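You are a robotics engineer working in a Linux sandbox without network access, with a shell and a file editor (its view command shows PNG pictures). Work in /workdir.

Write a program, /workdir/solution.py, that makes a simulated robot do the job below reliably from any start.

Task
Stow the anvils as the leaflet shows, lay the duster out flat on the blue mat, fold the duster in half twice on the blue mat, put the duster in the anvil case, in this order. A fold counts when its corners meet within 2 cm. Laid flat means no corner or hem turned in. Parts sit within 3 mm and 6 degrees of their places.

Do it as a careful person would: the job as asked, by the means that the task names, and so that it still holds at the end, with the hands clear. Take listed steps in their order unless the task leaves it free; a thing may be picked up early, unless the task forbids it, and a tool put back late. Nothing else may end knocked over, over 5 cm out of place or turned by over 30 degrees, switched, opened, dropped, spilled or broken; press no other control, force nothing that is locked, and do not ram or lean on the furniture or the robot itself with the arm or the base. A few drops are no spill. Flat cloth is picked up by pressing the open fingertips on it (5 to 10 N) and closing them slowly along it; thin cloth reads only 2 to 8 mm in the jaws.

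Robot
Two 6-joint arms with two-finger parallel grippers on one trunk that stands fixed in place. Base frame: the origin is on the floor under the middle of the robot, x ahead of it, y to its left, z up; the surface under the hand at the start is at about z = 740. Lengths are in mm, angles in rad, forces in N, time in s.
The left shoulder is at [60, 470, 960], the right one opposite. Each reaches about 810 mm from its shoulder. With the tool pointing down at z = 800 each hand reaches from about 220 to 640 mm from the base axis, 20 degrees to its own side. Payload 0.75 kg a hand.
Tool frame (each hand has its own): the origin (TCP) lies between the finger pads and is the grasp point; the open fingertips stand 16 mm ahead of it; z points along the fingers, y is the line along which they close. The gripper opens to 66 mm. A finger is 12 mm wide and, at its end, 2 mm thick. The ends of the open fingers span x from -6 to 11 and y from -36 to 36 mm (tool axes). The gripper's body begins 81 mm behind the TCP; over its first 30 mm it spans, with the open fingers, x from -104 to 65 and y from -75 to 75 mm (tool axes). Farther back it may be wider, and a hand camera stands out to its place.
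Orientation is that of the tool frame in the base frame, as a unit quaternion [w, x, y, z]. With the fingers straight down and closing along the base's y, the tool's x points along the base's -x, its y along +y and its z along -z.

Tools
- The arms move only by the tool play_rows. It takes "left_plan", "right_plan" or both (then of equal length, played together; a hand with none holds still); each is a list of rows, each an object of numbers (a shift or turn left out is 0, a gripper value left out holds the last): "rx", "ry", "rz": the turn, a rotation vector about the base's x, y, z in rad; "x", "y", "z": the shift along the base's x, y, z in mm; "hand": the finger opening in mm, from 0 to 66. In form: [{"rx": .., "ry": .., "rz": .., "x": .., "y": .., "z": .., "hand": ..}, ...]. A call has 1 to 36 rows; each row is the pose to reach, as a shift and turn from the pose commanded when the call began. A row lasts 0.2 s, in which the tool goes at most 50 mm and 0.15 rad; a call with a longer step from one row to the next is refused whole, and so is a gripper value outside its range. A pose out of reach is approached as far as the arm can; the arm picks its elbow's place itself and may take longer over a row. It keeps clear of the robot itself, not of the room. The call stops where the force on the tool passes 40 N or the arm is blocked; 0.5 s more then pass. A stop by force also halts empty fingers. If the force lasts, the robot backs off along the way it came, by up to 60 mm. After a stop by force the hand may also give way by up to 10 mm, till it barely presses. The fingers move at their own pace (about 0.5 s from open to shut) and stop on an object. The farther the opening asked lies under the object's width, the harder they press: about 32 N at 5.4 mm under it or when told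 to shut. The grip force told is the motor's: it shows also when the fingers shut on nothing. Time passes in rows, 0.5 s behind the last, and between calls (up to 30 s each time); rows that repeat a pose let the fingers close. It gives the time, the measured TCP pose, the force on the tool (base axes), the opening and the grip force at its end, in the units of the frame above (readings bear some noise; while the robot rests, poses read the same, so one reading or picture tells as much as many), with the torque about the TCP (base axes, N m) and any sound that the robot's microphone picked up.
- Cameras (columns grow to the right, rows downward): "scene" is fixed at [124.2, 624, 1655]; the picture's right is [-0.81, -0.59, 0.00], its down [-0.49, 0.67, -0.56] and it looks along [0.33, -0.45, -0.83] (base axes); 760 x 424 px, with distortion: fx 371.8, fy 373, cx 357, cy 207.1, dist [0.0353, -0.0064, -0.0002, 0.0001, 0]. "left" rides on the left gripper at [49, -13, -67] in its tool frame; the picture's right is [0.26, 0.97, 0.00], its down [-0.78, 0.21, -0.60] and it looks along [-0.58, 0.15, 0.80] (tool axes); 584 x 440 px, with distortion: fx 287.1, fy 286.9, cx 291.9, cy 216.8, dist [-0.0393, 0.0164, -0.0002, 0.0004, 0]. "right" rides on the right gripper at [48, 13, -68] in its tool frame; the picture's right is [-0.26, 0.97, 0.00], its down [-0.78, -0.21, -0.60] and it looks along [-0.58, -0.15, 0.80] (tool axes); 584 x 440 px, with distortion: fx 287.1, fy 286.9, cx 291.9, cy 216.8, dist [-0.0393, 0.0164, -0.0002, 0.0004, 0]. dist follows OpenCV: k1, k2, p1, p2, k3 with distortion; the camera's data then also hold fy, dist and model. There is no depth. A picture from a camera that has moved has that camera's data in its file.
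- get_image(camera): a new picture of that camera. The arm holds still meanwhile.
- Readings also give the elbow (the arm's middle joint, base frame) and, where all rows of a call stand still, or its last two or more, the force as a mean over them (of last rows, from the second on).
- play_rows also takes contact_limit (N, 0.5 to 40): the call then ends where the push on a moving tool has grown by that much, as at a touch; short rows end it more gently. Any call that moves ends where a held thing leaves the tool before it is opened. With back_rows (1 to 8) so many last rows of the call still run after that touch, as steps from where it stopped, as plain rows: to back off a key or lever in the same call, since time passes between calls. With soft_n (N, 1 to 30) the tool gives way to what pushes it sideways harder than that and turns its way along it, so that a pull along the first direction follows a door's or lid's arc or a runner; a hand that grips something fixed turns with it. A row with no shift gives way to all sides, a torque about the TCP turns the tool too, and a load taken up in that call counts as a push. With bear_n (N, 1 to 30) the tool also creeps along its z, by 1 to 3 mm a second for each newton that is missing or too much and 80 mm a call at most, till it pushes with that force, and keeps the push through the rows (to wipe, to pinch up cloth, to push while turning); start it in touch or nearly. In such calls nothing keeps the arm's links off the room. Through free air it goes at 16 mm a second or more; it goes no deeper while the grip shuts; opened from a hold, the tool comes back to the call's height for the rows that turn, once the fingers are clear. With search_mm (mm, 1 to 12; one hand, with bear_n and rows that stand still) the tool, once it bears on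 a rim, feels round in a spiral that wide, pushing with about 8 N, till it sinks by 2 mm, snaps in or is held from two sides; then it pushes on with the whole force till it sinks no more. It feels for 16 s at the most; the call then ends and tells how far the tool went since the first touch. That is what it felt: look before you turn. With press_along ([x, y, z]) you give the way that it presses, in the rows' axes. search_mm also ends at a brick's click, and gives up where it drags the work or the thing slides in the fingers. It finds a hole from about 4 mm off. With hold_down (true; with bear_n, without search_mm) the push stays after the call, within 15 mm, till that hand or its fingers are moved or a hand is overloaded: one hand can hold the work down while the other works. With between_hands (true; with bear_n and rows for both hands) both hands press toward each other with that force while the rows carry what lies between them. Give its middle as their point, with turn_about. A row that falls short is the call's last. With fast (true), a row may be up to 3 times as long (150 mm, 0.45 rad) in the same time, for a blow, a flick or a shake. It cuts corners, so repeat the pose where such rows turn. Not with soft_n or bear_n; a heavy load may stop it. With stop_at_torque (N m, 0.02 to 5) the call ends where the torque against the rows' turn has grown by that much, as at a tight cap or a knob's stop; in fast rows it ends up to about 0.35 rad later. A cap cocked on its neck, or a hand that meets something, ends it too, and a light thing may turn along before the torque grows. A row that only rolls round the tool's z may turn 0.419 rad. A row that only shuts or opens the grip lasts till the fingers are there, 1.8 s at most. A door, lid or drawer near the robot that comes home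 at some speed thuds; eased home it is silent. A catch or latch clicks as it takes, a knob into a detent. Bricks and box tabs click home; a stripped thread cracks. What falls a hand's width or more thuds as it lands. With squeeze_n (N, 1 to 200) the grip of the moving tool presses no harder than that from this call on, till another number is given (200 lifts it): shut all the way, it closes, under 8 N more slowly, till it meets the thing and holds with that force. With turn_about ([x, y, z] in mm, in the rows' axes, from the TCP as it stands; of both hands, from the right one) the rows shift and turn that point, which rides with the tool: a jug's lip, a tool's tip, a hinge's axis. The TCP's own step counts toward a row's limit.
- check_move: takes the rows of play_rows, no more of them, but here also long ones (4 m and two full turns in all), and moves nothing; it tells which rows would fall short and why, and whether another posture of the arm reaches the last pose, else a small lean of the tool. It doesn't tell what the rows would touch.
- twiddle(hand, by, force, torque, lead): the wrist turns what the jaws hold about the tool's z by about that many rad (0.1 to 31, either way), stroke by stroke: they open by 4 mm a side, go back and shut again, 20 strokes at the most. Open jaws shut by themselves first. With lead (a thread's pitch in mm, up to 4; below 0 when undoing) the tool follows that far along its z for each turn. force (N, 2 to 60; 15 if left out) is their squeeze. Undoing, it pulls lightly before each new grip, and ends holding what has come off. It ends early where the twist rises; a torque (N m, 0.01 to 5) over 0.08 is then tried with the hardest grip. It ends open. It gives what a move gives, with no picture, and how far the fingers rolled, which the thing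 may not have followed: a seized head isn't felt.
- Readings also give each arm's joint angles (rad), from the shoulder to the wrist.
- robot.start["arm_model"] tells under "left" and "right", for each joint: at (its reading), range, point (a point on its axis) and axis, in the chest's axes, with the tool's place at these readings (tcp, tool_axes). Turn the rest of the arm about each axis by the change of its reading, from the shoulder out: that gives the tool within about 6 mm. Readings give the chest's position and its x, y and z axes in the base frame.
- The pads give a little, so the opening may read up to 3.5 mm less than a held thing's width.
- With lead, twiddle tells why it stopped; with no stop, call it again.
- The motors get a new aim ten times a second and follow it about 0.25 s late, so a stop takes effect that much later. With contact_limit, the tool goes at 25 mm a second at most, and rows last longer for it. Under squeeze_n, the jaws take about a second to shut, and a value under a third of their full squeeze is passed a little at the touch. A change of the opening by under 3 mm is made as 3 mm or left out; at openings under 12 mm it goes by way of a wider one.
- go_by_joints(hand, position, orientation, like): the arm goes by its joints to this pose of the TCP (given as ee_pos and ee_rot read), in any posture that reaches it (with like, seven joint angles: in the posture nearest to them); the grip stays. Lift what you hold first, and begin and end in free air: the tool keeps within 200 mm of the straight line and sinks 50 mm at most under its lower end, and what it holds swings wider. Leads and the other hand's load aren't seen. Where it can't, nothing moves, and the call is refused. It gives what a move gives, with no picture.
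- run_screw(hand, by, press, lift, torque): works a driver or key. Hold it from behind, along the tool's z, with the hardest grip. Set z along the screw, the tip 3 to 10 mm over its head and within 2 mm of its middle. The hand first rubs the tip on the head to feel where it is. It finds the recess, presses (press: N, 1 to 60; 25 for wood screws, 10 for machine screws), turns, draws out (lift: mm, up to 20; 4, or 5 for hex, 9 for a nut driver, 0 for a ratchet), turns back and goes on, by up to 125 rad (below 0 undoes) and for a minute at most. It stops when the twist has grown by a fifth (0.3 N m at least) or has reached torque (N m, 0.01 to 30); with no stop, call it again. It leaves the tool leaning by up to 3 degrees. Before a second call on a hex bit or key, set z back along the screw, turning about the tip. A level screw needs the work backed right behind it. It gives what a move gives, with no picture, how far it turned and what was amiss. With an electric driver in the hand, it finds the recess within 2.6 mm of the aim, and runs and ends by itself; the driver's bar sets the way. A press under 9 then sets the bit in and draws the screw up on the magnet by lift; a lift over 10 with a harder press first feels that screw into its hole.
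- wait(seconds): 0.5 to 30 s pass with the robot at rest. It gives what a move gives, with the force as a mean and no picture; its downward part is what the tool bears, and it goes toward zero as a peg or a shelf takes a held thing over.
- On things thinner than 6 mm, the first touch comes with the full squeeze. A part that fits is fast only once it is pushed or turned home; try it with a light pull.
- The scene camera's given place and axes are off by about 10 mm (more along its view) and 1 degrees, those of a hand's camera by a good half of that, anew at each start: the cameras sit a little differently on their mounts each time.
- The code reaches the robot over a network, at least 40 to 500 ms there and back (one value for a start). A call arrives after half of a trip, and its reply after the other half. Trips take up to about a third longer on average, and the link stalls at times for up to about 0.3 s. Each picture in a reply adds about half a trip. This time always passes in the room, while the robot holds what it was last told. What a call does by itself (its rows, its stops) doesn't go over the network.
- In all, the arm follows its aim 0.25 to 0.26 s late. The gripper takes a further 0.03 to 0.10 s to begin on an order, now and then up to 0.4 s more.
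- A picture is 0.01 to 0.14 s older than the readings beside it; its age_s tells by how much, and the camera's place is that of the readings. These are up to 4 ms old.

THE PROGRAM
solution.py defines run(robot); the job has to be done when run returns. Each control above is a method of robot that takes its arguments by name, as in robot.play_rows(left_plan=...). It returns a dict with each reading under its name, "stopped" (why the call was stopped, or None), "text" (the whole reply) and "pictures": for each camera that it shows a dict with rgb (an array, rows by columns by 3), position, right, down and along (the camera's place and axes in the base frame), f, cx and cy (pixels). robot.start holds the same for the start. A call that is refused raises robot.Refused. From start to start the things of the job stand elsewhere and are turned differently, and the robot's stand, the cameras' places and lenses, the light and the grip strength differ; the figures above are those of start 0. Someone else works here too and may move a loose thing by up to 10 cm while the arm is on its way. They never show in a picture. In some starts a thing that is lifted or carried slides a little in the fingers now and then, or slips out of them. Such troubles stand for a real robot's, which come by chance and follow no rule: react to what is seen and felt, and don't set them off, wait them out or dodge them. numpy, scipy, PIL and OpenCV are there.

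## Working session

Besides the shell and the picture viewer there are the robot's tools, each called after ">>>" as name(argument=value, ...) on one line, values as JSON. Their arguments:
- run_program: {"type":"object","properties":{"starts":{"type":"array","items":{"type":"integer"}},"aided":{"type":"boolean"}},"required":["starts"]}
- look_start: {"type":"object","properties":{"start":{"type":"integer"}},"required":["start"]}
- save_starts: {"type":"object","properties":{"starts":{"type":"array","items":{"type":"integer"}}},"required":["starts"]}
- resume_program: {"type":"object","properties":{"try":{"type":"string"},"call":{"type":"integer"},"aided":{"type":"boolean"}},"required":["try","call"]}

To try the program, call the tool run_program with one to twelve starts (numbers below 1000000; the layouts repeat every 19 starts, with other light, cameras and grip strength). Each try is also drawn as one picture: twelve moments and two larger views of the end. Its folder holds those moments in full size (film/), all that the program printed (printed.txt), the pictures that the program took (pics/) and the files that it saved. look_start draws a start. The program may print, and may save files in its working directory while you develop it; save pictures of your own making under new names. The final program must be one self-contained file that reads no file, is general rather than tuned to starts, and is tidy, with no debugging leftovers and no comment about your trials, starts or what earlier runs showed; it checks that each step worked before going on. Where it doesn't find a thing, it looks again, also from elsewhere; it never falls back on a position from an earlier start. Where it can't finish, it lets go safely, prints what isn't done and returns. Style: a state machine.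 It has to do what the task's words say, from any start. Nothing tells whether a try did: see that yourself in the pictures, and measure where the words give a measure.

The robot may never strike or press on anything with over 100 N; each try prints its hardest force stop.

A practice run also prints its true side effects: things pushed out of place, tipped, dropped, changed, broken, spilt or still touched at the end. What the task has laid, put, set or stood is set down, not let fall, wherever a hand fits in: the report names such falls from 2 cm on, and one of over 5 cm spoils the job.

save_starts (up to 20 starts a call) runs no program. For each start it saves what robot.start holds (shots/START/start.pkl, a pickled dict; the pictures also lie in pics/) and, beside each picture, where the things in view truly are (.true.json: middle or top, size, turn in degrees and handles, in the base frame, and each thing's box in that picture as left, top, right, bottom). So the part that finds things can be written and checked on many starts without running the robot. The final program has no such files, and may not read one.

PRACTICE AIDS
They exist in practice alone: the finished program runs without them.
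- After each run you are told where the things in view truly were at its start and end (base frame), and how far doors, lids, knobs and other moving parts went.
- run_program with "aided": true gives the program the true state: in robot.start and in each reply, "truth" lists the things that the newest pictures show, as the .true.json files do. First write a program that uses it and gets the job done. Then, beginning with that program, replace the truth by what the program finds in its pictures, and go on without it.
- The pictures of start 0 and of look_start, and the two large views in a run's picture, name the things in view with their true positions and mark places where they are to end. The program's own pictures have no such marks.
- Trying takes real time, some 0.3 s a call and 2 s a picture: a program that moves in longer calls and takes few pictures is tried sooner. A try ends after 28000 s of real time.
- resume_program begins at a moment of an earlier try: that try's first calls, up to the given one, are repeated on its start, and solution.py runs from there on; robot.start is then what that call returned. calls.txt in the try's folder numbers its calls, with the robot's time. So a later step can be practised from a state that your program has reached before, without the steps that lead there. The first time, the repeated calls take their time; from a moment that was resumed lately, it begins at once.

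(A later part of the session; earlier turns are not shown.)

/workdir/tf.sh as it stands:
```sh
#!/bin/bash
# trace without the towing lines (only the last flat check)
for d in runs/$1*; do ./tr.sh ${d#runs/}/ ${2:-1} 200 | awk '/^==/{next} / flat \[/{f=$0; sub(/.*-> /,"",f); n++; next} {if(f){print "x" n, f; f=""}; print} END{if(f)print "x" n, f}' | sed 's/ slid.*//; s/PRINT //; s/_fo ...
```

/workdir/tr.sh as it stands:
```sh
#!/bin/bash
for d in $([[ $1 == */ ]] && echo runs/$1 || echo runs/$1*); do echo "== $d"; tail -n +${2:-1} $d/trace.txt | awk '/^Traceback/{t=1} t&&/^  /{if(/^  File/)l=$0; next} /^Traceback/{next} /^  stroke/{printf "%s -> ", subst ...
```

```bash
cd /workdir && cat src/60_duster.py src/70_job.py
```

```text
def pinch_hold(arm, point, across, facing, tilt=0.0, lean=0.0):
    """A hold that closes along across, with both tips on the cloth, tilted as far as reach needs.

    Of the two ways to turn the hand it takes the one nearer to the heading facing. With lean,
    the finger ahead along across stands higher than the other.
    """
    yaw = facing + wrap(heading(across) + np.pi / 2 - facing, np.pi)
    options = [(each, 0.0) for each in np.arange(tilt, 34 * DEG, DEG)]
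    options += [(34 * DEG, share) for share in np.linspace(0, 1, 21)]
    for each, share in options:
        axes = turn(np.cross(across, UP) * lean) @ tool_axes(yaw, each)
        axes = turn(UP * share * wrap(arm.bearing(point) - yaw)) @ axes
        if arm.spare(point, axes) > 0 or tilt < 0:
            break
    return point, axes


def fold_line(firsts, seconds):
    """A point on the line that best mirrors some corners onto others, and the way across it."""
    firsts, seconds = np.array(firsts), np.array(seconds)
    middle = (firsts + seconds).mean(axis=0) / 2

    def miss(across):
        return (length(firsts - 2 * np.outer((firsts - middle) @ across, across) - seconds) ** 2).sum()

    angles = heading((seconds - firsts).sum(axis=0)) + np.linspace(-0.1, 0.1, 81)
    return middle, min(map(toward, angles), key=miss)


class DusterStates:
    """The states that lay out, fold and stow the duster. Each returns the next state."""

    def __init__(self, rig, then):
        self.rig, self.then = rig, then
        self.left, self.right = (rig.arms[side] for side in SIDES)
        self.places = rig.calibration
        mat = self.places.mat
        # Off the robot's middle, where one arm can reach past the other.
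        self.goal = np.array([mat[0] - 47, np.copysign(np.clip(abs(mat[1]), 70, 90), mat[1]), 0.0])
        self.towing = Towing(self.places, self.goal)
        self.middle = to_base(mat, (-20, -MAT_HALF - 60, MAT_TOP))
        self.outline = None
        self.stage = self.check_flat
        self.tows = 0
        self.holds = {}

    # Looking.

    def survey(self, z=MAT_TOP + 1, height=313.0):
        """Look at the duster from as many places as it takes to see all of its outline."""
        arm, other = (self.left, self.right) if self.middle[1] > -30 else (self.right, self.left)
        self.rig.park(other)
        outline, targets = Outline(self.places.mat, z), [self.middle]
        elsewhere = [to_base(self.places.mat, (0, y, z)) for y in (-300, 0, 150 * arm.sign)]
        for _ in range(6):
            point = at_height(targets[-1] + (-0.39 * height, 10 * arm.sign, 0), MAT_TOP + height)
            point[:2] = np.clip(point[0], 270, 480), arm.sign * max(arm.sign * point[1], -40)
            self.rig.reach({arm: (point, tool_axes(-0.26 * arm.sign, -0.06))}, OPEN)
            outline.add(self.rig.look(arm))
            unseen = outline.points[outline.hidden] if outline.area > 4000 else np.array(elsewhere)
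            if not len(unseen):
                break
            targets.append(unseen[cdist(unseen, targets).min(axis=1).argmax()])
        if outline.area < 4000:
            raise GiveUp("the duster is nowhere to be seen")
        self.outline, self.middle = outline, outline.middle()
        return outline.corners()

    def glance(self, arm, z=MAT_TOP + 1):
        """The part of the outline that a hand sees from just above its hold."""
        outline = Outline(self.places.mat, z).add(self.rig.look(arm))
        if outline.area < 1000:
            raise Hitch("the duster is not under the hand")
        return outline

    def place(self):
        """The open duster's x, y and yaw, from its left hem."""
        far, near = self.outline.corners()[:2]
        along = level(far - near)
        return np.r_[((far + near) / 2 + np.cross(along, UP) * CLOTH / 2)[:2], heading(along)]

    # Moving.

    def stroke(self, arm, start, end, step=10.0):
        """Slide the cloth under the shut fingertips from one point to another."""
        start, end = at_height(start, MAT_TOP), at_height(end, MAT_TOP)
        trailing = -6 * DEG if arm.distance(end) > arm.distance(start) else 6 * DEG
        holds = {arm: (start, tool_axes(arm.bearing(start) - 0.3 * arm.sign, trailing))}
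        self.rig.park(self.left if arm is self.right else self.right)
        self.rig.reach(moved(holds, UP * 50), 0)
        self.rig.touch(holds, 4.5)
        self.rig.carry(holds, moved(holds, end - start + 12 * unit(end - start)), step=step)
        self.rig.rise(holds, 50)

    def pinch(self, holds):
        """Press the open fingertips on the cloth and shut them."""
        self.rig.touch(holds, V.get('force', 5.0))
        self.rig.grip(holds, [0, 0])
        self.take_hold(holds)

    def take_hold(self, holds):
        self.holds = holds
        for arm in holds:
            arm.press = 0.0
        self.check_hold()

    def check_hold(self):
        if any(arm.gap < 0.8 for arm in self.holds):
            raise Hitch("the fingers hold no cloth")

    def release(self, gap=40.0):
        arms, self.holds = list(self.holds), {}
        self.rig.grip(arms, [gap])
        self.rig.rise(arms, 60)

    def drape(self, end, way, sweep, start=None):
        """Lift the held line till both halves hang, and sweep it along a way down to a point."""
        first, second = (point for point, _ in self.holds.values())
        swing = turn(UP * wrap(heading(way) + np.pi / 2 - heading(first - second), np.pi))
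        last = {
            arm: (at_height(end + swing @ (point - (first + second) / 2), MAT_TOP), swing @ axes)
            for arm, (point, axes) in self.holds.items()
        }
        aside = V.get('aside', 0) * np.cross(UP, way) * (way[0] > 0.5)
        stages = [moved(last, UP * height - (way + aside) * back) for back, height in sweep]
        self.rig.carry(*(start or [self.holds]), moved(self.holds, UP * 140), stages[0])
        self.rig.wait(1.0)
        self.check_hold()
        self.rig.carry(*stages, step=12)
        self.middle = at_height(end - way * CLOTH / 4, MAT_TOP)
        if V.get('wipe', 0) and way[0] > 0.5:
            self.rig.carry(stages[-1], moved(stages[-1], way * 8 + UP * 2), moved(stages[-1], way * V['wipe'] + UP * 10), step=6, gap=16)
            return self.release(16)
        self.release()

    def let_go(self):
        """Lay back what is held after a hitch; returns the state to go on with."""
        holding = {arm: hold for arm, hold in self.holds.items() if arm.gap > 0.8}
        if holding:
            self.rig.line({arm: arm.tip_pose(*hold) for arm, hold in moved(self.holds, UP * 8).items()})
        if self.holds:
            self.release()
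        low = [arm for arm in (self.left, self.right) if arm.tip()[2] < MAT_TOP + 45]
        if low:
            self.rig.rise(low, 60)
        return self.stage

    # Laying it flat.

    def lift_corners(self):
        """Carry the left corners over the mat's edge, so that the near one leads."""
        arm, (far, near) = self.right, self.outline.corners()[:2]
        along = level(far - near)
        inward = np.cross(along, UP)
        lacks = -to_own(self.places.mat, (far, near))[:, 1] - MAT_HALF
        lifts = [(near + 30 * along, (V.get('lift', 75) + lacks[1]) * np.array([-0.4, 1, 0]))]
        if lacks[0] < lacks[1] + 25:
            lifts.insert(0, (far - 30 * along, (55 + lacks[0]) * np.array([-0.15, 1, 0])))

        def hold(hem):
            point = at_height(hem + 14 * inward, BENCH + 1)
            return {arm: pinch_hold(arm, point, inward, arm.bearing(point), lean=2.5 * DEG)}

        for hem, shift in lifts:
            self.rig.reach(moved(hold(hem), UP * 60), 40)
            holds = hold(self.glance(arm).edge(hem, -inward))
            self.pinch(holds)
            path = (0, 5, 28), 0.6 * shift + UP * 30, shift + UP * 8
            self.rig.carry(holds, *(moved(holds, np.array(by)) for by in path), step=10)
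            self.release(56)
            self.middle = self.middle + shift / 2
        return self.check_flat

    def check_flat(self):
        corners, place = self.survey(), self.place()
        spans = length(corners[:2] - corners[2:]) / np.sqrt(2)
        if spans.min() < CLOTH - 8 and to_own(self.places.mat, corners)[:, 1].min() > BENCH_RIGHT + 20:
            return self.smooth_duster
        off = (place[:2] - self.goal[:2]) * (1, np.sign(self.goal[1]))
        if length(off) > 15 or off[0] - off[1] > 10 or abs(place[2]) > 4 * DEG:
            return self.tow_duster
        return self.fold_once

    def tow_duster(self):
        place = self.place()
        stroke = self.towing.first_stroke(place, self.outline)
        if stroke is None:
            return self.lift_corners
        self.stroke(*stroke)
        self.middle = at_height(place + 0.8 * (stroke[2] - stroke[1]), MAT_TOP)
        return self.check_flat

    def smooth_duster(self):
        """Draw out the diagonal that a ruck shortens."""
        corners, options = self.outline.corners(), []
        for index, arm in product(range(4), (self.left, self.right)):
            span = corners[index] - corners[index - 2]
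            start = corners[index] - 26 * level(span)
            end = start + level(span) * min(CLOTH * np.sqrt(2) - length(span) + 25, 90)
            inside = self.places.mat_depth(np.array([start, end])).min()
            if inside > 7 and arm.distance(end) < np.clip(arm.distance(start), 600, 700):
                options.append((length(span) - 0.02 * inside, arm, start, end))
        if not options:
            return self.tow_duster
        self.stroke(*min(options, key=lambda option: option[0])[1:], step=7)
        return self.check_flat

    # Folding it.

    def fold_once(self):
        far_left, near_left, near_right, far_right = self.outline.corners()
        near, far = (self.right, self.left) if self.goal[1] > 0 else (self.left, self.right)
        middle, across = fold_line([far_right, near_right], [far_left, near_left])
        along, middle = np.cross(across, UP), at_height(middle, MAT_TOP)
        holds = {far: pinch_hold(far, middle + 124 * along, across, 0.0)}
        tilt = np.clip(np.arccos(-holds[far][1][2, 2]) - 4 * DEG, 8 * DEG, 22 * DEG)
        holds[near] = pinch_hold(near, middle - 122 * along, across, 0.0, tilt)
        self.rig.reach(moved(holds, UP * 60), 36)
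        if not 8 < self.glance(far).depth(holds[far][0]) < 40:
            raise Hitch("the duster has moved")
        self.pinch(holds)
        self.drape(np.array([self.goal[0], 95 if self.goal[1] > 0 else -45, 0]), toward(np.pi / 2), ((165, 146), (135, 116), (85, 72), (35, 30), (0, 9)))
        self.stage = self.check_first_fold
        return self.stage

    def check_first_fold(self):
        self.survey(MAT_TOP + 2)
        return self.fold_twice

    def fold_twice(self):
        """Raise both layers to a ridge by the hem; the other hand takes the ridge by the crease."""
        rig, left, right = self.rig, self.left, self.right
        far_left, near_left, near, far = self.outline.corners()
        middle, across = at_height((near + far) / 2, MAT_TOP), level(far_left - near_left)
        middle = middle + V.get('shift', 0) * across
        along = np.cross(across, UP)
        hem, crease = self.outline.edge(middle, along), self.outline.edge(middle, -along)

        def by_hem(edge):
            return {right: pinch_hold(right, edge - V.get('hem', 9) * along, across, np.pi / 2, 28 * DEG)}

        ridge = crease + V.get('crease', 28) * along + UP * V.get('hover', 4)
        by_ridge = {left: pinch_hold(left, ridge, across, -np.pi / 2, 33 * DEG)}
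        rig.reach(moved(by_hem(hem) | by_ridge, UP * 45), 38)
        closer = self.glance(right).edge(hem, along)
        if length(closer - hem) > 10:
            raise Hitch("the duster has moved")
        height = V.get('tent', 50)
        if V.get('again'):
            first = moved(by_ridge, -8 * along - 3 * UP)
            self.pinch(by_hem(closer) | first)
            rig.carry(self.holds, moved(self.holds, UP * 40), moved(self.holds, UP * 18), step=8)
            raised = moved(by_hem(closer), UP * 18)
        else:
            self.pinch(by_hem(closer))
            raised = moved(self.holds, UP * height - along * height**2 / 280)
            rig.carry(self.holds, raised, step=10)
        rig.grip([left], [V.get('gap', 50)])
        rig.line({left: left.tip_pose(*by_ridge[left])}, step=10)
        rig.grip([left], [0, 0])
        self.take_hold(by_hem(closer) | by_ridge)
        aside = min(np.clip((hem + crease)[1] / 2, -10, 50), self.places.mat[1] + MAT_HALF - 90)
        land = V.get('land', 9)
        sweep = (230, 140), (155, 106), (105, 68), (55, 28), (25, land + 3), (0, land)
        self.drape(np.array([V.get('end', 505), aside, 0]), toward(0), sweep, [raised | by_ridge, moved(self.holds, UP * (height + 10))])
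        self.stage = self.check_second_fold
        return self.stage

    def check_second_fold(self):
        self.middle[1] = max(self.middle[1], -25)
        self.survey(MAT_TOP + 6, 190)
        return self.stow_duster

    # Putting it away.

    def stow_duster(self):
        """Gather the closed left edge against one finger, and draw the duster over the case's wall."""
        arm, rig, case = self.left, self.rig, self.places.case
        yaw, deep, wide = self.outline.yaw(), V.get('deep', 38), V.get('wide', 50)
        outward, middle = toward(yaw + np.pi / 2), self.middle - V.get('off', 4) * toward(yaw)

        def hold(point, axes, gap):
            way = axes[:, 1] * np.sign(axes[:, 1] @ outward)
            lean = turn(np.cross(UP, way) * min(V.get('thick', 5.0) / gap, V.get('lean', 0.3)))
            return {arm: (point + way * gap - lean @ way * gap / 2, lean @ axes)}

        def slide_fingers(point, axes, gaps):
            rig.follow({arm: [arm.tip_pose(*hold(point, axes, max(gap, 6))[arm]) for gap in gaps]}, gaps)

        def inner(outline):
            return at_height(outline.edge(middle, outward) - deep * outward, MAT_TOP + 1)

        point = inner(self.outline)
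        _, axes = pinch_hold(arm, point + 10 * outward, -outward, 0.0)
        rig.park(self.right)
        rig.reach(moved(hold(point, axes, wide), UP * 60), wide)
        closer = inner(self.glance(arm, MAT_TOP + 7))
        if length(closer - point) > 15:
            raise Hitch("the duster has moved")
        rig.touch(hold(closer, axes, wide), V.get('press', 4.0))
        slide_fingers(closer, axes, [*range(wide - 5, 5, -5), 0, 0])
        holds = hold(closer, axes, 6)
        self.take_hold(holds)

        axes = turn(UP * (case[2] - yaw)) @ axes
        start, over = to_own(case, closer)[1], WALL_TOP + V.get('over', 14)
        path = [(start + 35, over), (-60, over), (-10, WALL_TOP), (28, FELT_TOP + 10)]
        points = [to_base(case, (-40, y, z)) for y, z in path]
        stages = [hold(point, axes, 6) for point in points]
        rig.carry(holds, moved(holds, UP * 20 + 6 * outward), *stages[:2], step=12)
        self.check_hold()
        rig.carry(*stages[1:], step=12)
        slide_fingers(points[-1], axes, [14, 20, 26, 32, 38])
        self.holds, self.stage = {}, self.check_stowed
        rig.rise([arm], 90)
        return self.stage

    def check_stowed(self):
        self.middle = to_base(self.places.case, (-37, 0, FELT_TOP))
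        self.survey(FELT_TOP + 6, 190)
        return self.then


# ---------------------------------------------------------------- the job


class Job:
    """The state machine. A state is a method that does one step and returns the next state."""

    MOST_VISITS, MOST_HITCHES = 24, 10

    def __init__(self, robot):
        self.robot, self.rig = robot, Rig(robot)
        self.anvils = self.duster = self.part = None

    def get_bearings(self):
        """Find the mat and the case, and learn the arms' errors by looking at them."""
        rig, places = self.rig, self.rig.calibration
        views = {name: View(picture) for name, picture in self.robot.start["pictures"].items()}
        rig.white = {name: view.white for name, view in views.items()}
        for side in SIDES:
            places.fit_mount(side, views[side])
        mat = [(BLUE, MAT_TOP, -MAT_HALF, MAT_HALF, MAT_HALF)]
        case = [(FELT, FELT_TOP, -130, 56, 95), (WOOD, BLOCK_TOP, BLOCK_FRONT, CASE_BACK, CASE_HALF)]
        for name, parts in (("mat", mat), ("case", case)):
            place, _ = locate(views.values(), parts)
            if place is None:
                raise GiveUp(f"the {name} is nowhere to be seen")
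            places.set_place(name, place)
        for side, arm in rig.arms.items():
            places.update(side, views[side])
        for arm in rig.arms.values():
            high = np.array([330, places.mat[1] / 2 + 230 * arm.sign, 1100])
            rig.take_aim(arm, arm.solve(high, tool_axes(-0.4 * arm.sign, -0.2)))
            rig.look(arm)
        for arm in reversed(rig.arms.values()):
            low = np.array([450, places.mat[1] * 0.3 + 120 * arm.sign, 920])
            rig.go({arm: arm.solve(low, tool_axes(-0.1 * arm.sign, 0.15))})
            rig.look(arm)
            rig.park(rig.arms["right"])
        self.part = self.anvils = AnvilStates(rig, then=self.turn_to_duster)
        return self.anvils.find_anvil

    def turn_to_duster(self):
        self.part = self.duster = DusterStates(self.rig, then=None)
        return self.duster.check_flat

    def run(self):
        state, visits, hitches = self.get_bearings, Counter(), 0
        try:
            while state:
                visits[state] += 1
                if visits[state] > self.MOST_VISITS:
                    raise GiveUp(f"the step {state.__name__} doesn't succeed")
                try:
                    state = state()
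                except (Hitch, self.robot.Refused) as hitch:
                    print(f"Hitch in {state.__name__}: {hitch}")
                    hitches += 1
                    if hitches > self.MOST_HITCHES or not self.part:
                        raise GiveUp(hitch) from hitch
                    state = self.part.let_go
        except GiveUp as reason:
            print(f"Stopped: {reason}.")
        self.rig.park(*self.rig.arms.values())


def run(robot):
    Job(robot).run()
```

```bash
cd /workdir && cat src/10_head.py src/25_outline.py src/40_rig.py src/55_tow.py
```

```text
"""Stow four anvils in their case, lay the duster flat, fold it twice and put it in the case.

The job is a state machine (class Job). Under it lie:
  View         one picture of a hand camera, with its colours sorted into classes
  Outline      the duster's outline from above, pieced together from views
  Anvil        an anvil's shape at a pose, which can be fitted to the edges in a view
  Arm          kinematics of one arm, with its errors, sag and friction
  Calibration  a Kalman filter for the arms' errors and the places of mat and case
  Rig          moving and looking
Lengths are in mm, angles in rad, forces in N; places are in the base frame.
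"""

from collections import Counter
from contextlib import suppress
from functools import cached_property
from itertools import product

import cv2
import numpy as np
from scipy import ndimage
from scipy.spatial.distance import cdist
from scipy.spatial.transform import Rotation

SIDES = ("left", "right")
DEG = np.pi / 180
UP = np.array([0.0, 0.0, 1.0])
ORIGIN = (np.zeros(3), np.eye(3))

# The gripper, in its tool frame.
OPEN = 66.0
TIP = np.array([4.0, 0.0, 16.0])
GRIPPER_BOXES = (
    ((-35, -54, -135), (35, 54, -78)),
    ((-104, -22, -135), (-35, 22, -96)),
    ((33, -28, -92), (65, 28, -60)),
    ((-30, -30, -215), (30, 30, -135)),
)
PLATFORM = ((-300, -700, 0), (200, 700, 830))

# The bench and the things on it. The case's own x runs from its front wall to its holes.
BENCH = 740.0
MAT_HALF = 200.0
MAT_TOP = BENCH + 2.0
CASE_BACK, CASE_HALF = 138.0, 104.0
CASE_WALL = 8.0
BLOCK_FRONT = 58.0
BLOCK_TOP = BENCH + 40.0
WALL_TOP = BENCH + 36.0
FELT_TOP = BENCH + 8.0
HOLE_X, HOLE_RADIUS = 100.0, 9.8
HOLE_Y = {"flat": 75.0, "vee": 22.0, "ball": -28.0, "spot": -76.0}
CASE_BOXES = (
    ((-CASE_BACK, -CASE_HALF, 0), (CASE_WALL - CASE_BACK, CASE_HALF, WALL_TOP)),
    ((-CASE_BACK, -CASE_HALF, 0), (CASE_BACK, CASE_WALL - CASE_HALF, WALL_TOP)),
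    ((-CASE_BACK, CASE_HALF - CASE_WALL, 0), (CASE_BACK, CASE_HALF, WALL_TOP)),
    ((BLOCK_FRONT, -CASE_HALF, 0), (CASE_BACK, CASE_HALF, BLOCK_TOP)),
)
SHANK, SHANK_RADIUS, VEE_HALF = 24.0, 9.0, 11.7
CLOTH = 283.0
# The bench's front edge and right end, from the middle of the mat.
BENCH_FRONT, BENCH_RIGHT = -230.0, -452.0

# Colour classes of a picture, as bits.
PALE, BLUE, WOOD, FELT, YELLOW, DARK, LIT = 1, 2, 4, 8, 16, 32, 64


class GiveUp(Exception):
    """The job can't be finished."""


class Hitch(Exception):
    """A step went wrong, and can be tried again after letting go and looking."""


# ---------------------------------------------------------------- geometry


def turn(vector):
    """The rotation matrix of a rotation vector."""
    return cv2.Rodrigues(np.asarray(vector, float))[0]


def turn_of(matrix):
    """The rotation vector of a rotation matrix."""
    return Rotation.from_matrix(matrix).as_rotvec()


def unit(vector):
    return vector / (np.linalg.norm(vector, axis=-1, keepdims=True) + 1e-12)


def length(vector):
    return np.linalg.norm(vector, axis=-1)


def heading(vector):
    return float(np.arctan2(vector[1], vector[0]))


def toward(angle):
    return np.array([np.cos(angle), np.sin(angle), 0.0])


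def wrap(angle, period=2 * np.pi):
    return (angle + period / 2) % period - period / 2


def at_height(point, z):
    return np.array([point[0], point[1], z], float)


def level(vector):
    """A vector's level direction."""
    return unit(at_height(vector, 0))


def moved(holds, shift):
    """Poses, by arm, all shifted alike."""
    return {arm: (point + shift, axes) for arm, (point, axes) in holds.items()}


def tool_axes(yaw, tilt=0.0):
    """Fingers down, swung out by tilt toward the heading yaw, and closing across it."""
    return turn(UP * yaw) @ turn([0, -tilt, 0]) @ np.diag([-1.0, 1.0, -1.0])


def between(start, end, share):
    """The pose at a share of the way from one pose to another."""
    axes = turn(turn_of(end[1] @ start[1].T) * share) @ start[1]
    return start[0] + (end[0] - start[0]) * share, axes


def rows_between(start, end, shift, angle):
    """How many rows of at most this shift and angle lead from one pose to another."""
    return max(length(end[0] - start[0]) / shift, length(turn_of(end[1] @ start[1].T)) / angle)


def box_points(low, high, step=18.0):
    spans = [np.linspace(*ends, 2 + int((ends[1] - ends[0]) / step)) for ends in zip(low, high)]
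    return np.reshape(np.meshgrid(*spans), (3, -1)).T


def box_distance(points, low, high):
    return length(points - np.clip(points, low, high))


def to_base(place, points):
    """Points of a thing's own frame in the base frame; place is its x, y and yaw."""
    return np.asarray(points, float) @ turn(UP * place[2]).T + at_height(place, 0)


def to_own(place, points):
    return (np.asarray(points, float) - at_height(place, 0)) @ turn(UP * place[2])


class Outline:
    """The duster's outline on a level surface, pieced together from views on a 1 mm grid."""

    def __init__(self, mat, z):
        spans = np.arange(BENCH_FRONT - 6, 290), np.arange(BENCH_RIGHT, 480), [z]
        self.grid = to_base(mat, np.dstack(np.meshgrid(*spans)))
        self.cloth = np.zeros(self.grid.shape[:2], bool)
        self.range = np.full(self.cloth.shape, np.inf)
        self.points, self.hidden, self.area = np.zeros((0, 3)), np.zeros(0, bool), 0.0

    def add(self, view):
        """Take from a view the cells that no view has shown from about as near."""
        pixels = view.project(self.grid)
        distance = length(self.grid - view.place)
        fresh = view.shows(pixels) & (distance < 0.7 * self.range)
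        yellow = sample(ndimage.binary_opening(view.has(YELLOW)).astype(np.float32), pixels)
        self.cloth[fresh], self.range[fresh] = yellow[fresh] > 0.5, distance[fresh]
        mask = cv2.morphologyEx(self.cloth.astype(np.uint8), cv2.MORPH_CLOSE, np.ones((3, 3)))
        loops = cv2.findContours(mask, cv2.RETR_EXTERNAL, cv2.CHAIN_APPROX_NONE)[0]
        if loops:
            loop = max(loops, key=cv2.contourArea)
            cells = loop[:, 0, 1], loop[:, 0, 0]
            self.points, self.area = self.grid[cells], cv2.contourArea(loop)
            self.ranges = ndimage.minimum_filter(self.range, 5)[cells]
            self.hidden = ndimage.maximum_filter(np.isinf(self.range), 5)[cells]
        return self

    def middle(self):
        return (self.points.min(axis=0) + self.points.max(axis=0)) / 2

    def yaw(self):
        return wrap(cv2.minAreaRect(np.float32(self.points[:, :2]))[2] * DEG, np.pi / 2)

    def depth(self, point):
        """How far a point lies inside the outline."""
        return cv2.pointPolygonTest(np.float32(self.points[::3, :2]), point[:2].tolist(), True)

    def corner(self, way):
        """The corner that lies farthest along a way, with what the picture's blur takes off it."""
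        out = self.points @ way
        tip = out > out.max() - 1.5
        if self.hidden[tip].any():
            raise Hitch("a corner of the duster is hidden")
        return self.points[tip].mean(axis=0) + way * (1.0 + self.ranges[tip].mean() / 250)

    def corners(self):
        """The far left, near left, near right and far right corner."""
        angles = self.yaw() + np.arange(45, 360, 90) * DEG
        return np.array([self.corner(toward(angle)) for angle in angles])

    def edge(self, point, way):
        """Where the line through a point leaves the outline along a way."""
        offsets = self.points[~self.hidden] - point
        on_line = abs(offsets @ np.cross(way, UP)) < 8
        if not on_line.any():
            raise Hitch("an edge of the duster is hidden")
        return point + way * (offsets[on_line] @ way).max()


class Rig:
    """Moves the hands to true poses and takes calibrated pictures."""

    def __init__(self, robot):
        self.robot = robot
        self.calibration = Calibration(robot.start)
        self.arms = self.calibration.arms
        self.white = {}
        self.matched = 0

    def picture(self, camera):
        view = View(self.robot.get_image(camera=camera)["pictures"][camera], self.white.get(camera))
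        self.white[camera] = view.white
        return view

    def look(self, arm):
        view = self.picture(arm.side)
        self.matched = self.calibration.update(arm.side, view)
        return view

    def take(self, reply):
        for arm in self.arms.values():
            arm.read(reply)
        return reply

    def wait(self, seconds):
        self.take(self.robot.wait(seconds=seconds))

    def play(self, paths, gaps=None, **options):
        """Play equally long lists of joint readings, by arm."""
        steps, last = [], {arm: arm.aim for arm in paths}
        for index, readings in enumerate(zip(*paths.values())):
            aims = {arm: arm.command(joints) for arm, joints in zip(paths, readings)}
            parts = 1 + int(max(rows_between(last[arm], aims[arm], 48, 0.145) for arm in paths))
            for share in np.arange(1, parts + 1) / parts:
                poses = {arm: between(last[arm], aims[arm], share) for arm in paths}
                steps.append((poses, gaps[index] if np.ndim(gaps) else gaps))
            last = aims
        for first in range(0, len(steps), 36):
            plans = {arm.side + "_plan": [] for arm in paths}
            for poses, gap in steps[first : first + 36]:
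                for arm, (place, axes) in poses.items():
                    change = np.r_[place - arm.aim[0], turn_of(axes @ arm.aim[1].T)]
                    row = dict(zip(("x", "y", "z", "rx", "ry", "rz"), change.tolist()))
                    if gap is not None:
                        row["hand"] = float(gap)
                    plans[arm.side + "_plan"].append(row)
            reply = self.take(self.robot.play_rows(**plans, **options))
            if reply["stopped"] or "out of reach" in reply["text"]:
                for arm in paths:
                    arm.lose_aim()
                raise Hitch(reply["stopped"] or "a move fell short")
            for arm in paths:
                arm.aim = poses[arm]

    @staticmethod
    def shares(rows):
        """How much of a move is done after each row: steady, then easing to a stop."""
        steps = np.r_[np.ones(max(0, int(np.ceil(rows - 1.0)))), 0.65, 0.3, 0.1]
        return np.cumsum(steps) / steps.sum()

    def swing(self, goals, gap=None):
        """Go to joint readings, by arm, with all joints turning evenly."""
        rows = 0.0
        for arm, joints in goals.items():
            poses = [arm.pose(stage) for stage in np.linspace(arm.goal, joints, 9)]
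            rows = max(rows, *(8 * rows_between(*pair, 38, 0.12) for pair in zip(poses, poses[1:])))
        shares = np.r_[0.3 / max(rows, 1.0) * 0.6, self.shares(rows)]
        paths = {arm: arm.goal + np.outer(shares, goals[arm] - arm.goal) for arm in goals}
        self.play(paths, gap)

    def clearance(self, plan):
        """How near the arms come to each other on a list of swings, at each of their stages."""
        now, gaps = {arm: arm.goal for arm in self.arms.values()}, []
        for goals in plan:
            for stage in zip(*(np.linspace(now[arm], goals.get(arm, now[arm]), 12) for arm in now)):
                (left, radii), (right, others) = (arm.body(at, 50) for arm, at in zip(now, stage))
                gaps.append((cdist(left, right) - radii[:, None] - others).min())
            now.update(goals)
        return gaps

    def rest(self, arm):
        """The readings at which an arm is out of the other's way."""
        point = np.array([320.0, 300 * arm.sign, 1030.0])
        return arm.solve(*arm.tip_pose(point, tool_axes(-0.6 * arm.sign)))

    def go(self, goals, gap=None):
        """Swing to readings, by arm, in an order that keeps the arms clear of each other."""
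        plans = [[goals]]
        for aside in (False, True):
            for first, second in (self.arms.values(), reversed(self.arms.values())):
                turns = [{arm: goals[arm]} for arm in (first, second) if arm in goals]
                plans.append([{second: self.rest(second)}] * aside + turns)
        for plan in plans:
            gaps = self.clearance(plan)
            if gaps[-1] > 8 and min(gaps) > min(30, gaps[0] - 4, gaps[-1] - 4):
                break
        else:
            raise Hitch("the arms are in each other's way")
        for step in plan:
            self.swing(step, gap)
        for arm, joints in goals.items():
            if not arm.aim_known:
                self.take_aim(arm, joints)

    def line(self, goals, gap=None, step=20.0, **options):
        """Go straight to true poses, by arm, by at most step a row."""
        starts = {arm: arm.pose(arm.goal) for arm in goals}
        shares = self.shares(max(rows_between(starts[arm], goals[arm], step, 0.08) for arm in goals))
        poses = {arm: [between(starts[arm], goals[arm], share) for share in shares] for arm in goals}
        self.follow(poses, gap, **options)

    def follow(self, poses, gaps=None, **options):
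        """Play equally long lists of true poses, by arm."""
        paths = {}
        for arm in poses:
            path = [arm.goal]
            for pose in poses[arm]:
                path.append(arm.solve(*pose, seed=path[-1]))
                if path[-1] is None:
                    raise Hitch(f"a pose is out of the {arm.side} arm's reach")
            paths[arm] = path[1:]
        self.play(paths, gaps, **options)

    def grip(self, arms, gaps, **options):
        """Move only the fingers, one opening a row."""
        self.play({arm: [arm.goal] * len(gaps) for arm in arms}, gaps, **options)

    def take_aim(self, arm, joints):
        """Go to readings in free air by an absolute command, so that the command is known."""
        place, axes = arm.command(joints)
        reply = self.robot.go_by_joints(
            hand=arm.side,
            position=place.tolist(),
            orientation=np.roll(Rotation.from_matrix(axes).as_quat(), 1).tolist(),
            like=np.insert(joints, 2, 0.0).tolist(),
        )
        arm.aim, arm.aim_known = (place, axes), True
        if self.take(reply)["stopped"]:
            arm.lose_aim()

    def reach(self, holds, gap=None):
        """Swing to holds, by arm. A hold is a point for the fingertips and the tool's axes."""
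        goals = {arm: arm.solve(*arm.tip_pose(*hold)) for arm, hold in holds.items()}
        if any(joints is None for joints in goals.values()):
            raise Hitch("a hold is out of reach")
        self.go(goals, gap)

    def park(self, *arms):
        goals = {arm: self.rest(arm) for arm in arms}
        if any(abs(arm.goal - joints).max() > 0.01 for arm, joints in goals.items()):
            self.go(goals, OPEN)

    def carry(self, *stages, step=20.0, gap=None):
        """Lead the fingertips through a list of holds, from the first, at which they are."""
        legs = [
            1e-6 + max(rows_between(start[arm], end[arm], step, 0.09) for arm in start)
            for start, end in zip(stages, stages[1:])
        ]
        ends, poses = np.cumsum(legs), {arm: [] for arm in stages[0]}
        for done in self.shares(ends[-1]) * ends[-1]:
            leg = min(np.searchsorted(ends, done), len(legs) - 1)
            share = 1 - (ends[leg] - done) / legs[leg]
            for arm, path in poses.items():
                path.append(arm.tip_pose(*between(stages[leg][arm], stages[leg + 1][arm], share)))
        self.follow(poses, gap)

    def rise(self, arms, height, step=20.0):
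        """Move the hands straight up; a stretched arm leans its tool to do so."""
        holds = {}
        for arm in arms:
            arm.press = 0.0
            place, axes = arm.pose(arm.goal)
            holds[arm] = (place + axes @ TIP, axes)
        self.carry(holds, moved(holds, UP * height), step=step)

    def touch(self, holds, force):
        """Lower the fingertips to holds on a surface, till they press on it with this force."""

        def pose(arm, height):
            return arm.tip_pose(*moved(holds, UP * height)[arm])

        for arm in holds:
            arm.press = 2.0
        self.line({arm: pose(arm, 2.0) for arm in holds}, step=10)
        for height in (1.0, 0.0, -1.0, -2.0, -3.0):
            lacks = {arm: force + Arm.FRICTION - arm.force[2] for arm in holds}
            weak = [arm for arm in holds if lacks[arm] > 1]
            if not weak:
                break
            for arm in weak:
                arm.press += min(lacks[arm], force + 2)
            self.follow({arm: [pose(arm, height)] for arm in weak})


# ---------------------------------------------------------------- the duster


def square_depth(points, half):
    """How far complex points lie inside a square about the origin."""
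    return half - np.maximum(abs(points.real), abs(points.imag))


class Towing:
    """Plans strokes of a pressed fingertip that tow the open duster to a place on the mat.

    Points are complex numbers in the mat's frame; a pose is the cloth's middle and its turn.
    """

    # A towed cloth swings round like a trailer; this is its radius of gyration under friction.
    GYRATION = 108.0
    STEP, MOST_STEPS, MOST_STROKES, BEAM = 10.0, 24, 5, 80
    NORMALS = np.repeat(1j ** np.arange(4), 5)
    HEMS = NORMALS * (1 + 1j * np.tile(np.linspace(-1, 1, 5), 4)) * CLOTH / 2
    CORNERS = HEMS[::5]

    def __init__(self, places, goal):
        self.mat = places.mat
        self.arms = list(places.arms.values())
        self.shoulders = self.number([arm.shoulder for arm in self.arms])
        self.goal = self.number(goal) + self.CORNERS * np.exp(-1j * self.mat[2])
        moves = np.array([
            (1j**side * (1 + 1j * share) * (CLOTH / 2 - inset), np.exp(1j * angle * DEG))
            for side, share, inset, angle in product(
                range(4), (-1, -0.6, -0.3, 0, 0.3, 0.6), (9, 20), range(0, 360, 6)
            )
            if inset > 10 or share == -1
        ])  # fmt: skip
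        ahead = ((self.CORNERS - moves[:, :1]) / moves[:, 1:]).real.max(axis=1)
        self.spots, self.ways = moves[ahead < 55].T[..., None]
        # Towed by a hem instead of a corner, the cloth is sheared; it rucks along one diagonal.
        off_corner = abs(self.spots - self.CORNERS).min(axis=1, keepdims=True) / 45
        self.shear = np.minimum(off_corner, abs(self.spots.real + self.spots.imag) / 113) ** 4

    def number(self, points):
        return to_own(self.mat, points) @ [1, 1j, 0]

    def point(self, number):
        return to_base(self.mat, (number.real, number.imag, MAT_TOP))

    def miss(self, middle, spin):
        """How far the farthest corner is from its goal."""
        return abs(middle + spin * self.CORNERS - self.goal).max(axis=-1, keepdims=True)

    def risk(self, before, after, tip, way):
        """How likely a step from one pose to another is to ruck the cloth."""
        old, new = (middle + spin * self.HEMS for middle, spin in (before, after))
        normals = after[1] * self.NORMALS
        # What lies ahead of the fingertip is pushed, and may roll under.
        pushed = np.maximum(((new - tip) / way).real.max(axis=1) - 26, 0) / 20
        # A leading hem climbs the mat's edge only at a slant, and catches on the mat's corners.
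        climbs = (square_depth(old, MAT_HALF) < 0) & (square_depth(new, MAT_HALF) >= 0)
        leads = ((new - old) / normals).real > 0
        slant = abs(np.where(abs(new.real) > abs(new.imag), normals.imag, normals.real))
        caught = climbs * leads * np.maximum(0.45 - slant, 0) / 0.05
        posts = self.CORNERS * 2 * MAT_HALF / CLOTH
        covered = [square_depth((posts - middle) / spin, CLOTH / 2) for middle, spin in (before, after)]
        swept = np.maximum(np.diff(np.clip(covered, -18, 4), axis=0)[0], 0) + (abs(covered[1]) < 12)
        astray = np.maximum(np.maximum(new.imag, -new.real - 20) - MAT_HALF, 0).max(axis=1) / 3
        askew = np.maximum(abs(np.angle(after[1][:, 0])) - 0.6, 0) / 0.03
        return (askew**2 + pushed**2 + (caught**2).sum(axis=1) + 0.5 * swept.sum(axis=1) + astray**2)[:, None]

    def strokes(self, middle, spin, cost, move):
        """Tow from poses by moves; yields after each step who goes on, their poses and costs."""
        spot, way = self.spots[move], spin * self.ways[move]
        tip = middle + spin * spot
        able = (abs(tip - self.shoulders) < 700) & (square_depth(tip, MAT_HALF) > 5.5)
        cost = cost + 3 + 2 * (square_depth(spot, CLOTH / 2) < 10)
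        index = np.arange(len(move))
        for _ in range(self.MOST_STEPS):
            # A hand that leans out to reach far can only be drawn back.
            reach = np.maximum(abs(tip - self.shoulders), 590)
            tip = tip + self.STEP * way
            able = able & (abs(tip - self.shoulders) < reach) & (cost < 300)
            index, able, middle, spin, cost, spot, way, tip = (
                each[able.any(axis=1)] for each in (index, able, middle, spin, cost, spot, way, tip)
            )
            lever = (np.conj(spin * spot) * way).imag
            before = middle, spin
            spin = spin * np.exp(1j * self.STEP * lever / (abs(spot) ** 2 + self.GYRATION**2))
            middle = tip - spin * spot
            cost = cost + 0.1 + self.shear[move[index]] + self.risk(before, (middle, spin), tip, way)
            arm = np.where(able, abs(tip - self.shoulders), np.inf).argmin(axis=1)
            yield index, middle, spin, cost, np.c_[arm, tip]

    def first_stroke(self, place, outline):
        """The arm, start and end of the first of the strokes that lead to the goal most safely."""
        middle = np.full((1, 1), self.number(place))
        spin = np.full((1, 1), np.exp(1j * (place[2] - self.mat[2])))
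        starts = (middle + spin * self.spots)[:, 0]
        move = np.flatnonzero([outline.depth(self.point(start)) > 5 for start in starts])
        pose, cost, first, options = 0 * move, np.zeros((1, 1)), None, []
        for _ in range(self.MOST_STROKES):
            steps = self.strokes(middle[pose], spin[pose], cost[pose], move)
            index, middle, spin, cost, ends = map(np.concatenate, zip(*steps))
            if not len(index):
                break
            first = np.c_[ends, starts[move[index]]] if first is None else first[pose[index]]
            miss = np.maximum(self.miss(middle, spin) - 5, 0)
            options.append(((cost + miss).min(), first[(cost + miss).argmin()]))
            order = np.argsort((cost + 0.12 * miss)[:, 0])
            cells = np.round(np.c_[middle / 25, np.angle(spin) / 0.1])[order]
            best = order[np.sort(np.unique(cells.view(float), axis=0, return_index=True)[1])[: self.BEAM]]
            pose, move = np.reshape(np.meshgrid(best, np.arange(len(self.spots))), (2, -1))
        if not options:
            return None
        arm, end, start = min(options, key=lambda option: option[0])[1]
        self.cost = min(o[0] for o in options)
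        return self.arms[int(arm.real)], self.point(start), self.point(end)
```

```bash
cd /workdir && ./tf.sh 048 | cut -c1-140; cat lab/t6.out; cat tmp/p.py
```

```text
layout 0
x8 85 flat [398 396] 76.6 [439 64] -2 t0 
 [96] play_rows ['left hand out of reach,approached as far as the arm can: row 8 (row 8: the arm would meet the other arm; short b
 [96] Hitch in fold_once: a move fell short
96 let_go check_flat
x9 99 flat [303 287] 25.9 [449 61] -5 t23 
105 smooth_duster tow_duster
x10 109 flat [298 287] 25.1 [455 61] 0 t25 
113 smooth_duster tow_duster
x11 117 flat [298 289] 24.8 [459 63] 0 t27 
121 smooth_duster tow_duster
x12 126 flat [294 295] 25.8 [465 81] 9 t25 
130 smooth_duster tow_duster
l [-73 121] 90@100 c6 -> [134] Stopped: the step check_flat doesn't succeed.
layout 11 again=1 land=4
x9 87 flat [398 396] 76.5 [434 60] -1 t0 
 [99] Hitch in fold_once: the fingers hold no cloth
99 let_go check_flat
x10 102 flat [387 383] 71.6 [437 63] -2 t16 
l [-120 125] 43@134 c7 -> 108 smooth_duster check_flat
x12 122 flat [395 397] 75.6 [421 76] -1 t1 
r [36 -122] 20@-97 c10 -> [133] Stopped: the step check_flat doesn't succeed.
layout 12 again=1 land=4
x3 34 flat [398 396] 76.3 [427 -118] -4 t0 
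l [122 122] 40@74 c6 -> [43] CLOSE {'left case': 8}
x4 44 flat [401 393] 75.9 [442 -98] 0 t4 
62 first 38.0 D-A [-3 -4] C-B [-2 -1] 
 hangs r3.1 l4.1 > r3.1 l3.8 [-19 -22 -2] [-25 -37 -4]
88 second 20.4 [446 5] -0  [-3 -12] [7 32] [3 25] t23 MAX 45 
 [94] CLOSE {'left case': 0}
 [94] Hitch in stow_duster: stopped in row 8 (left hand): the force on the tool passed its limit at 40 N (the readings are from af
 [95] CLOSE {'left case': 7}
94 let_go check_second
95 second 20.3 [448 4] -0  [-3 -12] [7 32] [3 25] t23 MAX 45 
 [101] CLOSE {'left case': 0}
 pinched 4.0 max 31
 hangs 3.9 max 23
110 stowed 21.4 [496 180] -3  [-3 -0] [16 14] [8 20] t31 MAX 24 
layout 13 tent=65 crease=24 land=4
x8 83 flat [399 396] 76.2 [446 -72] -0 t0 
103 first 38.0 D-A [-4 -7] C-B [-2 -5] 
 File "solution.py",line 2053,in probe
AttributeError: 'DusterStates' object has no attribute 'g0'

layout 14 again=1 land=4
x5 46 flat [397 396] 76.2 [449 -91] -1 t0 
65 first 37.9 D-A [-2 -11] C-B [-1 1] 
 hangs r3.5 l3.5 > r3.5 l3.1 [-12 -1 2] [-20 2 -5]
90 second 18.9 [445 0] -2  [-5 -5] [10 -6] [-0 2] t23 MAX 15 
 [96] CLOSE {'left case': 0}
 [98] CLOSE {'left case': 1}
 pinched 3.8 max 13
 hangs 3.8 max 24
106 stowed 19.8 [490 183] -2  [-2 -0] [14 -16] [4 -2] t31 MAX 23 
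layout 16 tent=65 crease=24 land=4
x9 93 flat [401 388] 75.1 [446 -57] -0 t9 
r [114 -118] 37@-46 c4 -> 97 smooth_duster check_flat
x11 112 flat [399 393] 75.7 [446 -64] -0 t4 
129 first 38.0 D-A [-2 -9] C-B [-1 -2] 
 File "solution.py",line 2053,in probe
AttributeError: 'DusterStates' object has no attribute 'g0'

layout 17 tent=65 crease=24 land=4
x1 9 flat [380 336] 61.7 [496 -343] -11 t1 
14 lift_corners check_flat
x9 99 flat [397 397] 76.3 [444 -67] -2 t3 
120 first 38.1 D-A [-4 -7] C-B [-3 -3] 
 File "solution.py",line 2053,in probe
AttributeError: 'DusterStates' object has no attribute 'g0'

layout 2
x6 62 flat [396 394] 76.0 [435 -66] -2 t0 
80 first 37.9 D-A [-2 -7] C-B [-1 -2] 
 File "solution.py",line 2053,in probe
AttributeError: 'DusterStates' object has no attribute 'g0'

layout 3
x5 58 flat [397 395] 76.3 [435 80] -1 t0 
76 first 38.1 D-A [-5 -7] C-B [-3 -3] 
 File "solution.py",line 2053,in probe
AttributeError: 'DusterStates' object has no attribute 'g0'

layout 5 land=4 wipe=16
x5 49 flat [398 397] 76.4 [428 -119] -5 t0 
l [121 122] 30@55 c7 -> [58] CLOSE {'left case': 4}
x6 59 flat [400 393] 76.2 [442 -103] -4 t2 
l [122 121] 10@87 c6 -> [68] CLOSE {'left case': 8}
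x7 69 flat [399 390] 75.3 [443 -97] 0 t6 
 [80] Hitch in fold_once: the fingers hold no cloth
80 let_go check_flat
x8 83 flat [385 372] 70.0 [443 -98] -1 t17 
r [94 -115] 53@-42 c6 -> 88 smooth_duster check_flat
x10 101 flat [394 395] 75.2 [440 -89] -0 t1 
118 first 37.6 D-A [-3 -7] C-B [-1 -5] 
 File "solution.py",line 2053,in probe
AttributeError: 'DusterStates' object has no attribute 'g0'

layout 6 land=4 wipe=16
x5 51 flat [397 396] 76.3 [430 -116] -7 t0 
l [122 122] 40@77 c7 -> [60] CLOSE {'left case': 6}
x6 61 flat [400 388] 74.6 [443 -96] -1 t9 
r [112 -119] 37@-46 c7 -> 66 smooth_duster check_flat
x8 83 flat [398 396] 76.1 [442 -86] -1 t0 
100 first 38.0 D-A [-3 -10] C-B [-2 -2] 
 File "solution.py",line 2053,in probe
AttributeError: 'DusterStates' object has no attribute 'g0'

layout 9 land=4 wipe=16
x10 98 flat [396 396] 76.0 [443 -67] -1 t0 
118 first 38.1 D-A [-4 -8] C-B [-3 -6] 
 File "solution.py",line 2053,in probe
AttributeError: 'DusterStates' object has no attribute 'g0'

((50, 28, 50, 7, 0, 0), 1) 2 1 DCB-A [3 0] [4 23] [5 14] MAX 23 M [-19 -9]
((50, 28, 50, 7, 0, 0), 0) 1 1 DCB-A [3 -0] [5 14] [-0 18] MAX 19 M [-19 -18]
((50, 28, 50, 7, 0, 0), 2) 2 1 DCB-A [1 0] [7 15] [3 10] MAX 17 M [-29 -9]
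((50, 28, 50, 7, 0, 0), 3) 3 1 DCB-A [3 2] [4 10] [4 8] MAX 11 M [-11 -9]
((50, 28, 50, 7, 0.15, 0), 0) 1 1 DCB-A [6 -2] [-0 3] [-4 7] MAX 13 M [-3 -13]
((50, 28, 50, 7, 0.15, 0), 1) 2 1 DCB-A [2 0] [10 10] [7 9] MAX 14 M [-18 -14]
((50, 28, 50, 7, 0.15, 0), 2) 2 1 DCB-A [1 1] [6 11] [4 12] MAX 13 M [-19 -12]
((50, 28, 50, 7, 0.15, 0), 3) 3 1 DCB-A [3 1] [-1 12] [0 4] MAX 12 M [-7 9]
((50, 28, 50, 7, -0.15, 0), 0) 1 1 DCB-A [1 1] [4 22] [3 24] MAX 24 M [-27 -24]
((50, 28, 50, 7, -0.15, 0), 1) 2 1 DCB-A [4 -2] [4 25] [3 22] MAX 28 M [-27 -26]
((50, 28, 50, 7, -0.15, 0), 2) 2 1 DCB-A [1 1] [6 23] [6 18] MAX 24 M [-28 -18]
((50, 28, 50, 7, -0.15, 0), 3) 3 1 DCB-A [3 1] [4 25] [5 20] MAX 26 M [-26 -19]
((50, 28, 50, 7, 0, -15), 0) 1 1 DCB-A [7 -3] [-2 6] [-4 9] MAX 16 M [-4 -15]
((50, 28, 50, 7, 0, -15), 1) 2 1 DCB-A [-1 -0] [21 2] [4 1] MAX 23 M [-50 52]
((50, 28, 50, 7, 0, -15), 2) 2 1 DCB-A [-0 1] [11 16] [1 3] MAX 20 M [-28 17]
((50, 28, 50, 7, 0, -15), 3) 3 1 DCB-A [1 2] [11 -0] [4 -5] MAX 11 M [-17 26]
((50, 28, 50, 7, 0, 15), 0) 1 1 DCB-A [1 1] [9 24] [3 30] MAX 31 M [-34 -25]
((50, 28, 50, 7, 0, 15), 1) 2 1 DCB-A [2 1] [6 18] [5 16] MAX 19 M [-23 -19]
((50, 28, 50, 7, 0, 15), 2) 2 1 DCB-A [-0 2] [0 29] [1 17] MAX 29 M [-27 -3]
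((50, 28, 50, 7, 0, 15), 3) 3 1 DCB-A [3 1] [2 20] [1 16] MAX 20 M [-18 -18]
((50, 40, 50, 7, 0, 0), 0) 2 1 DCB-A [1 1] [8 23] [2 30] MAX 30 M [-33 -25]
((50, 40, 50, 7, 0, 0), 1) 3 4 DCB-A [5 -2] [4 16] [1 20] MAX 22 M [-21 -21]
((50, 40, 50, 7, 0, 0), 2) 4 3 DCB-A [-1 1] [8 32] [7 10] MAX 33 M [-22 8]
((50, 40, 50, 7, 0, 0), 3) 4 3 DCB-A [3 1] [0 21] [1 1] MAX 21 M [-38 24]
((50, 28, 34, 7, 0, 0), 0) 1 1 DCB-A [4 -2] [-3 5] [-2 6] MAX 11 M [-4 -14]
((50, 28, 34, 7, 0, 0), 1) 1 1 DCB-A [3 0] [5 15] [2 15] MAX 16 M [-19 -20]
((50, 28, 34, 7, 0, 0), 2) 1 1 DCB-A [3 2] [-1 11] [-2 9] MAX 12 M [-13 4]
((50, 28, 34, 7, 0, 0), 3) 1 1 DCB-A [2 2] [4 5] [5 4] MAX 7 M [-8 -6]
((35, 40, 40, 6, 0, 0), 0) 2 1 DCB-A [6 -5] [-3 6] [-2 7] MAX 15 M [-5 -17]
((35, 40, 40, 6, 0, 0), 1) 2 1 DCB-A [5 -1] [2 6] [0 9] MAX 12 M [-7 -16]
((35, 40, 40, 6, 0, 0), 2) 2 1 DCB-A [3 1] [1 6] [0 7] MAX 7 M [-6 -11]
((35, 40, 40, 6, 0, 0), 3) 2 2 DCB-A [2 1] [1 6] [3 -2] MAX 8 M [-3 -4]
SKIP=1; PROBE=1; V=dict(film=1)
VS={(5,6,9):dict(land=4,wipe=16),(11,12,14):dict(again=1,land=4),(13,16,17):dict(tent=65,crease=24,land=4)}
```

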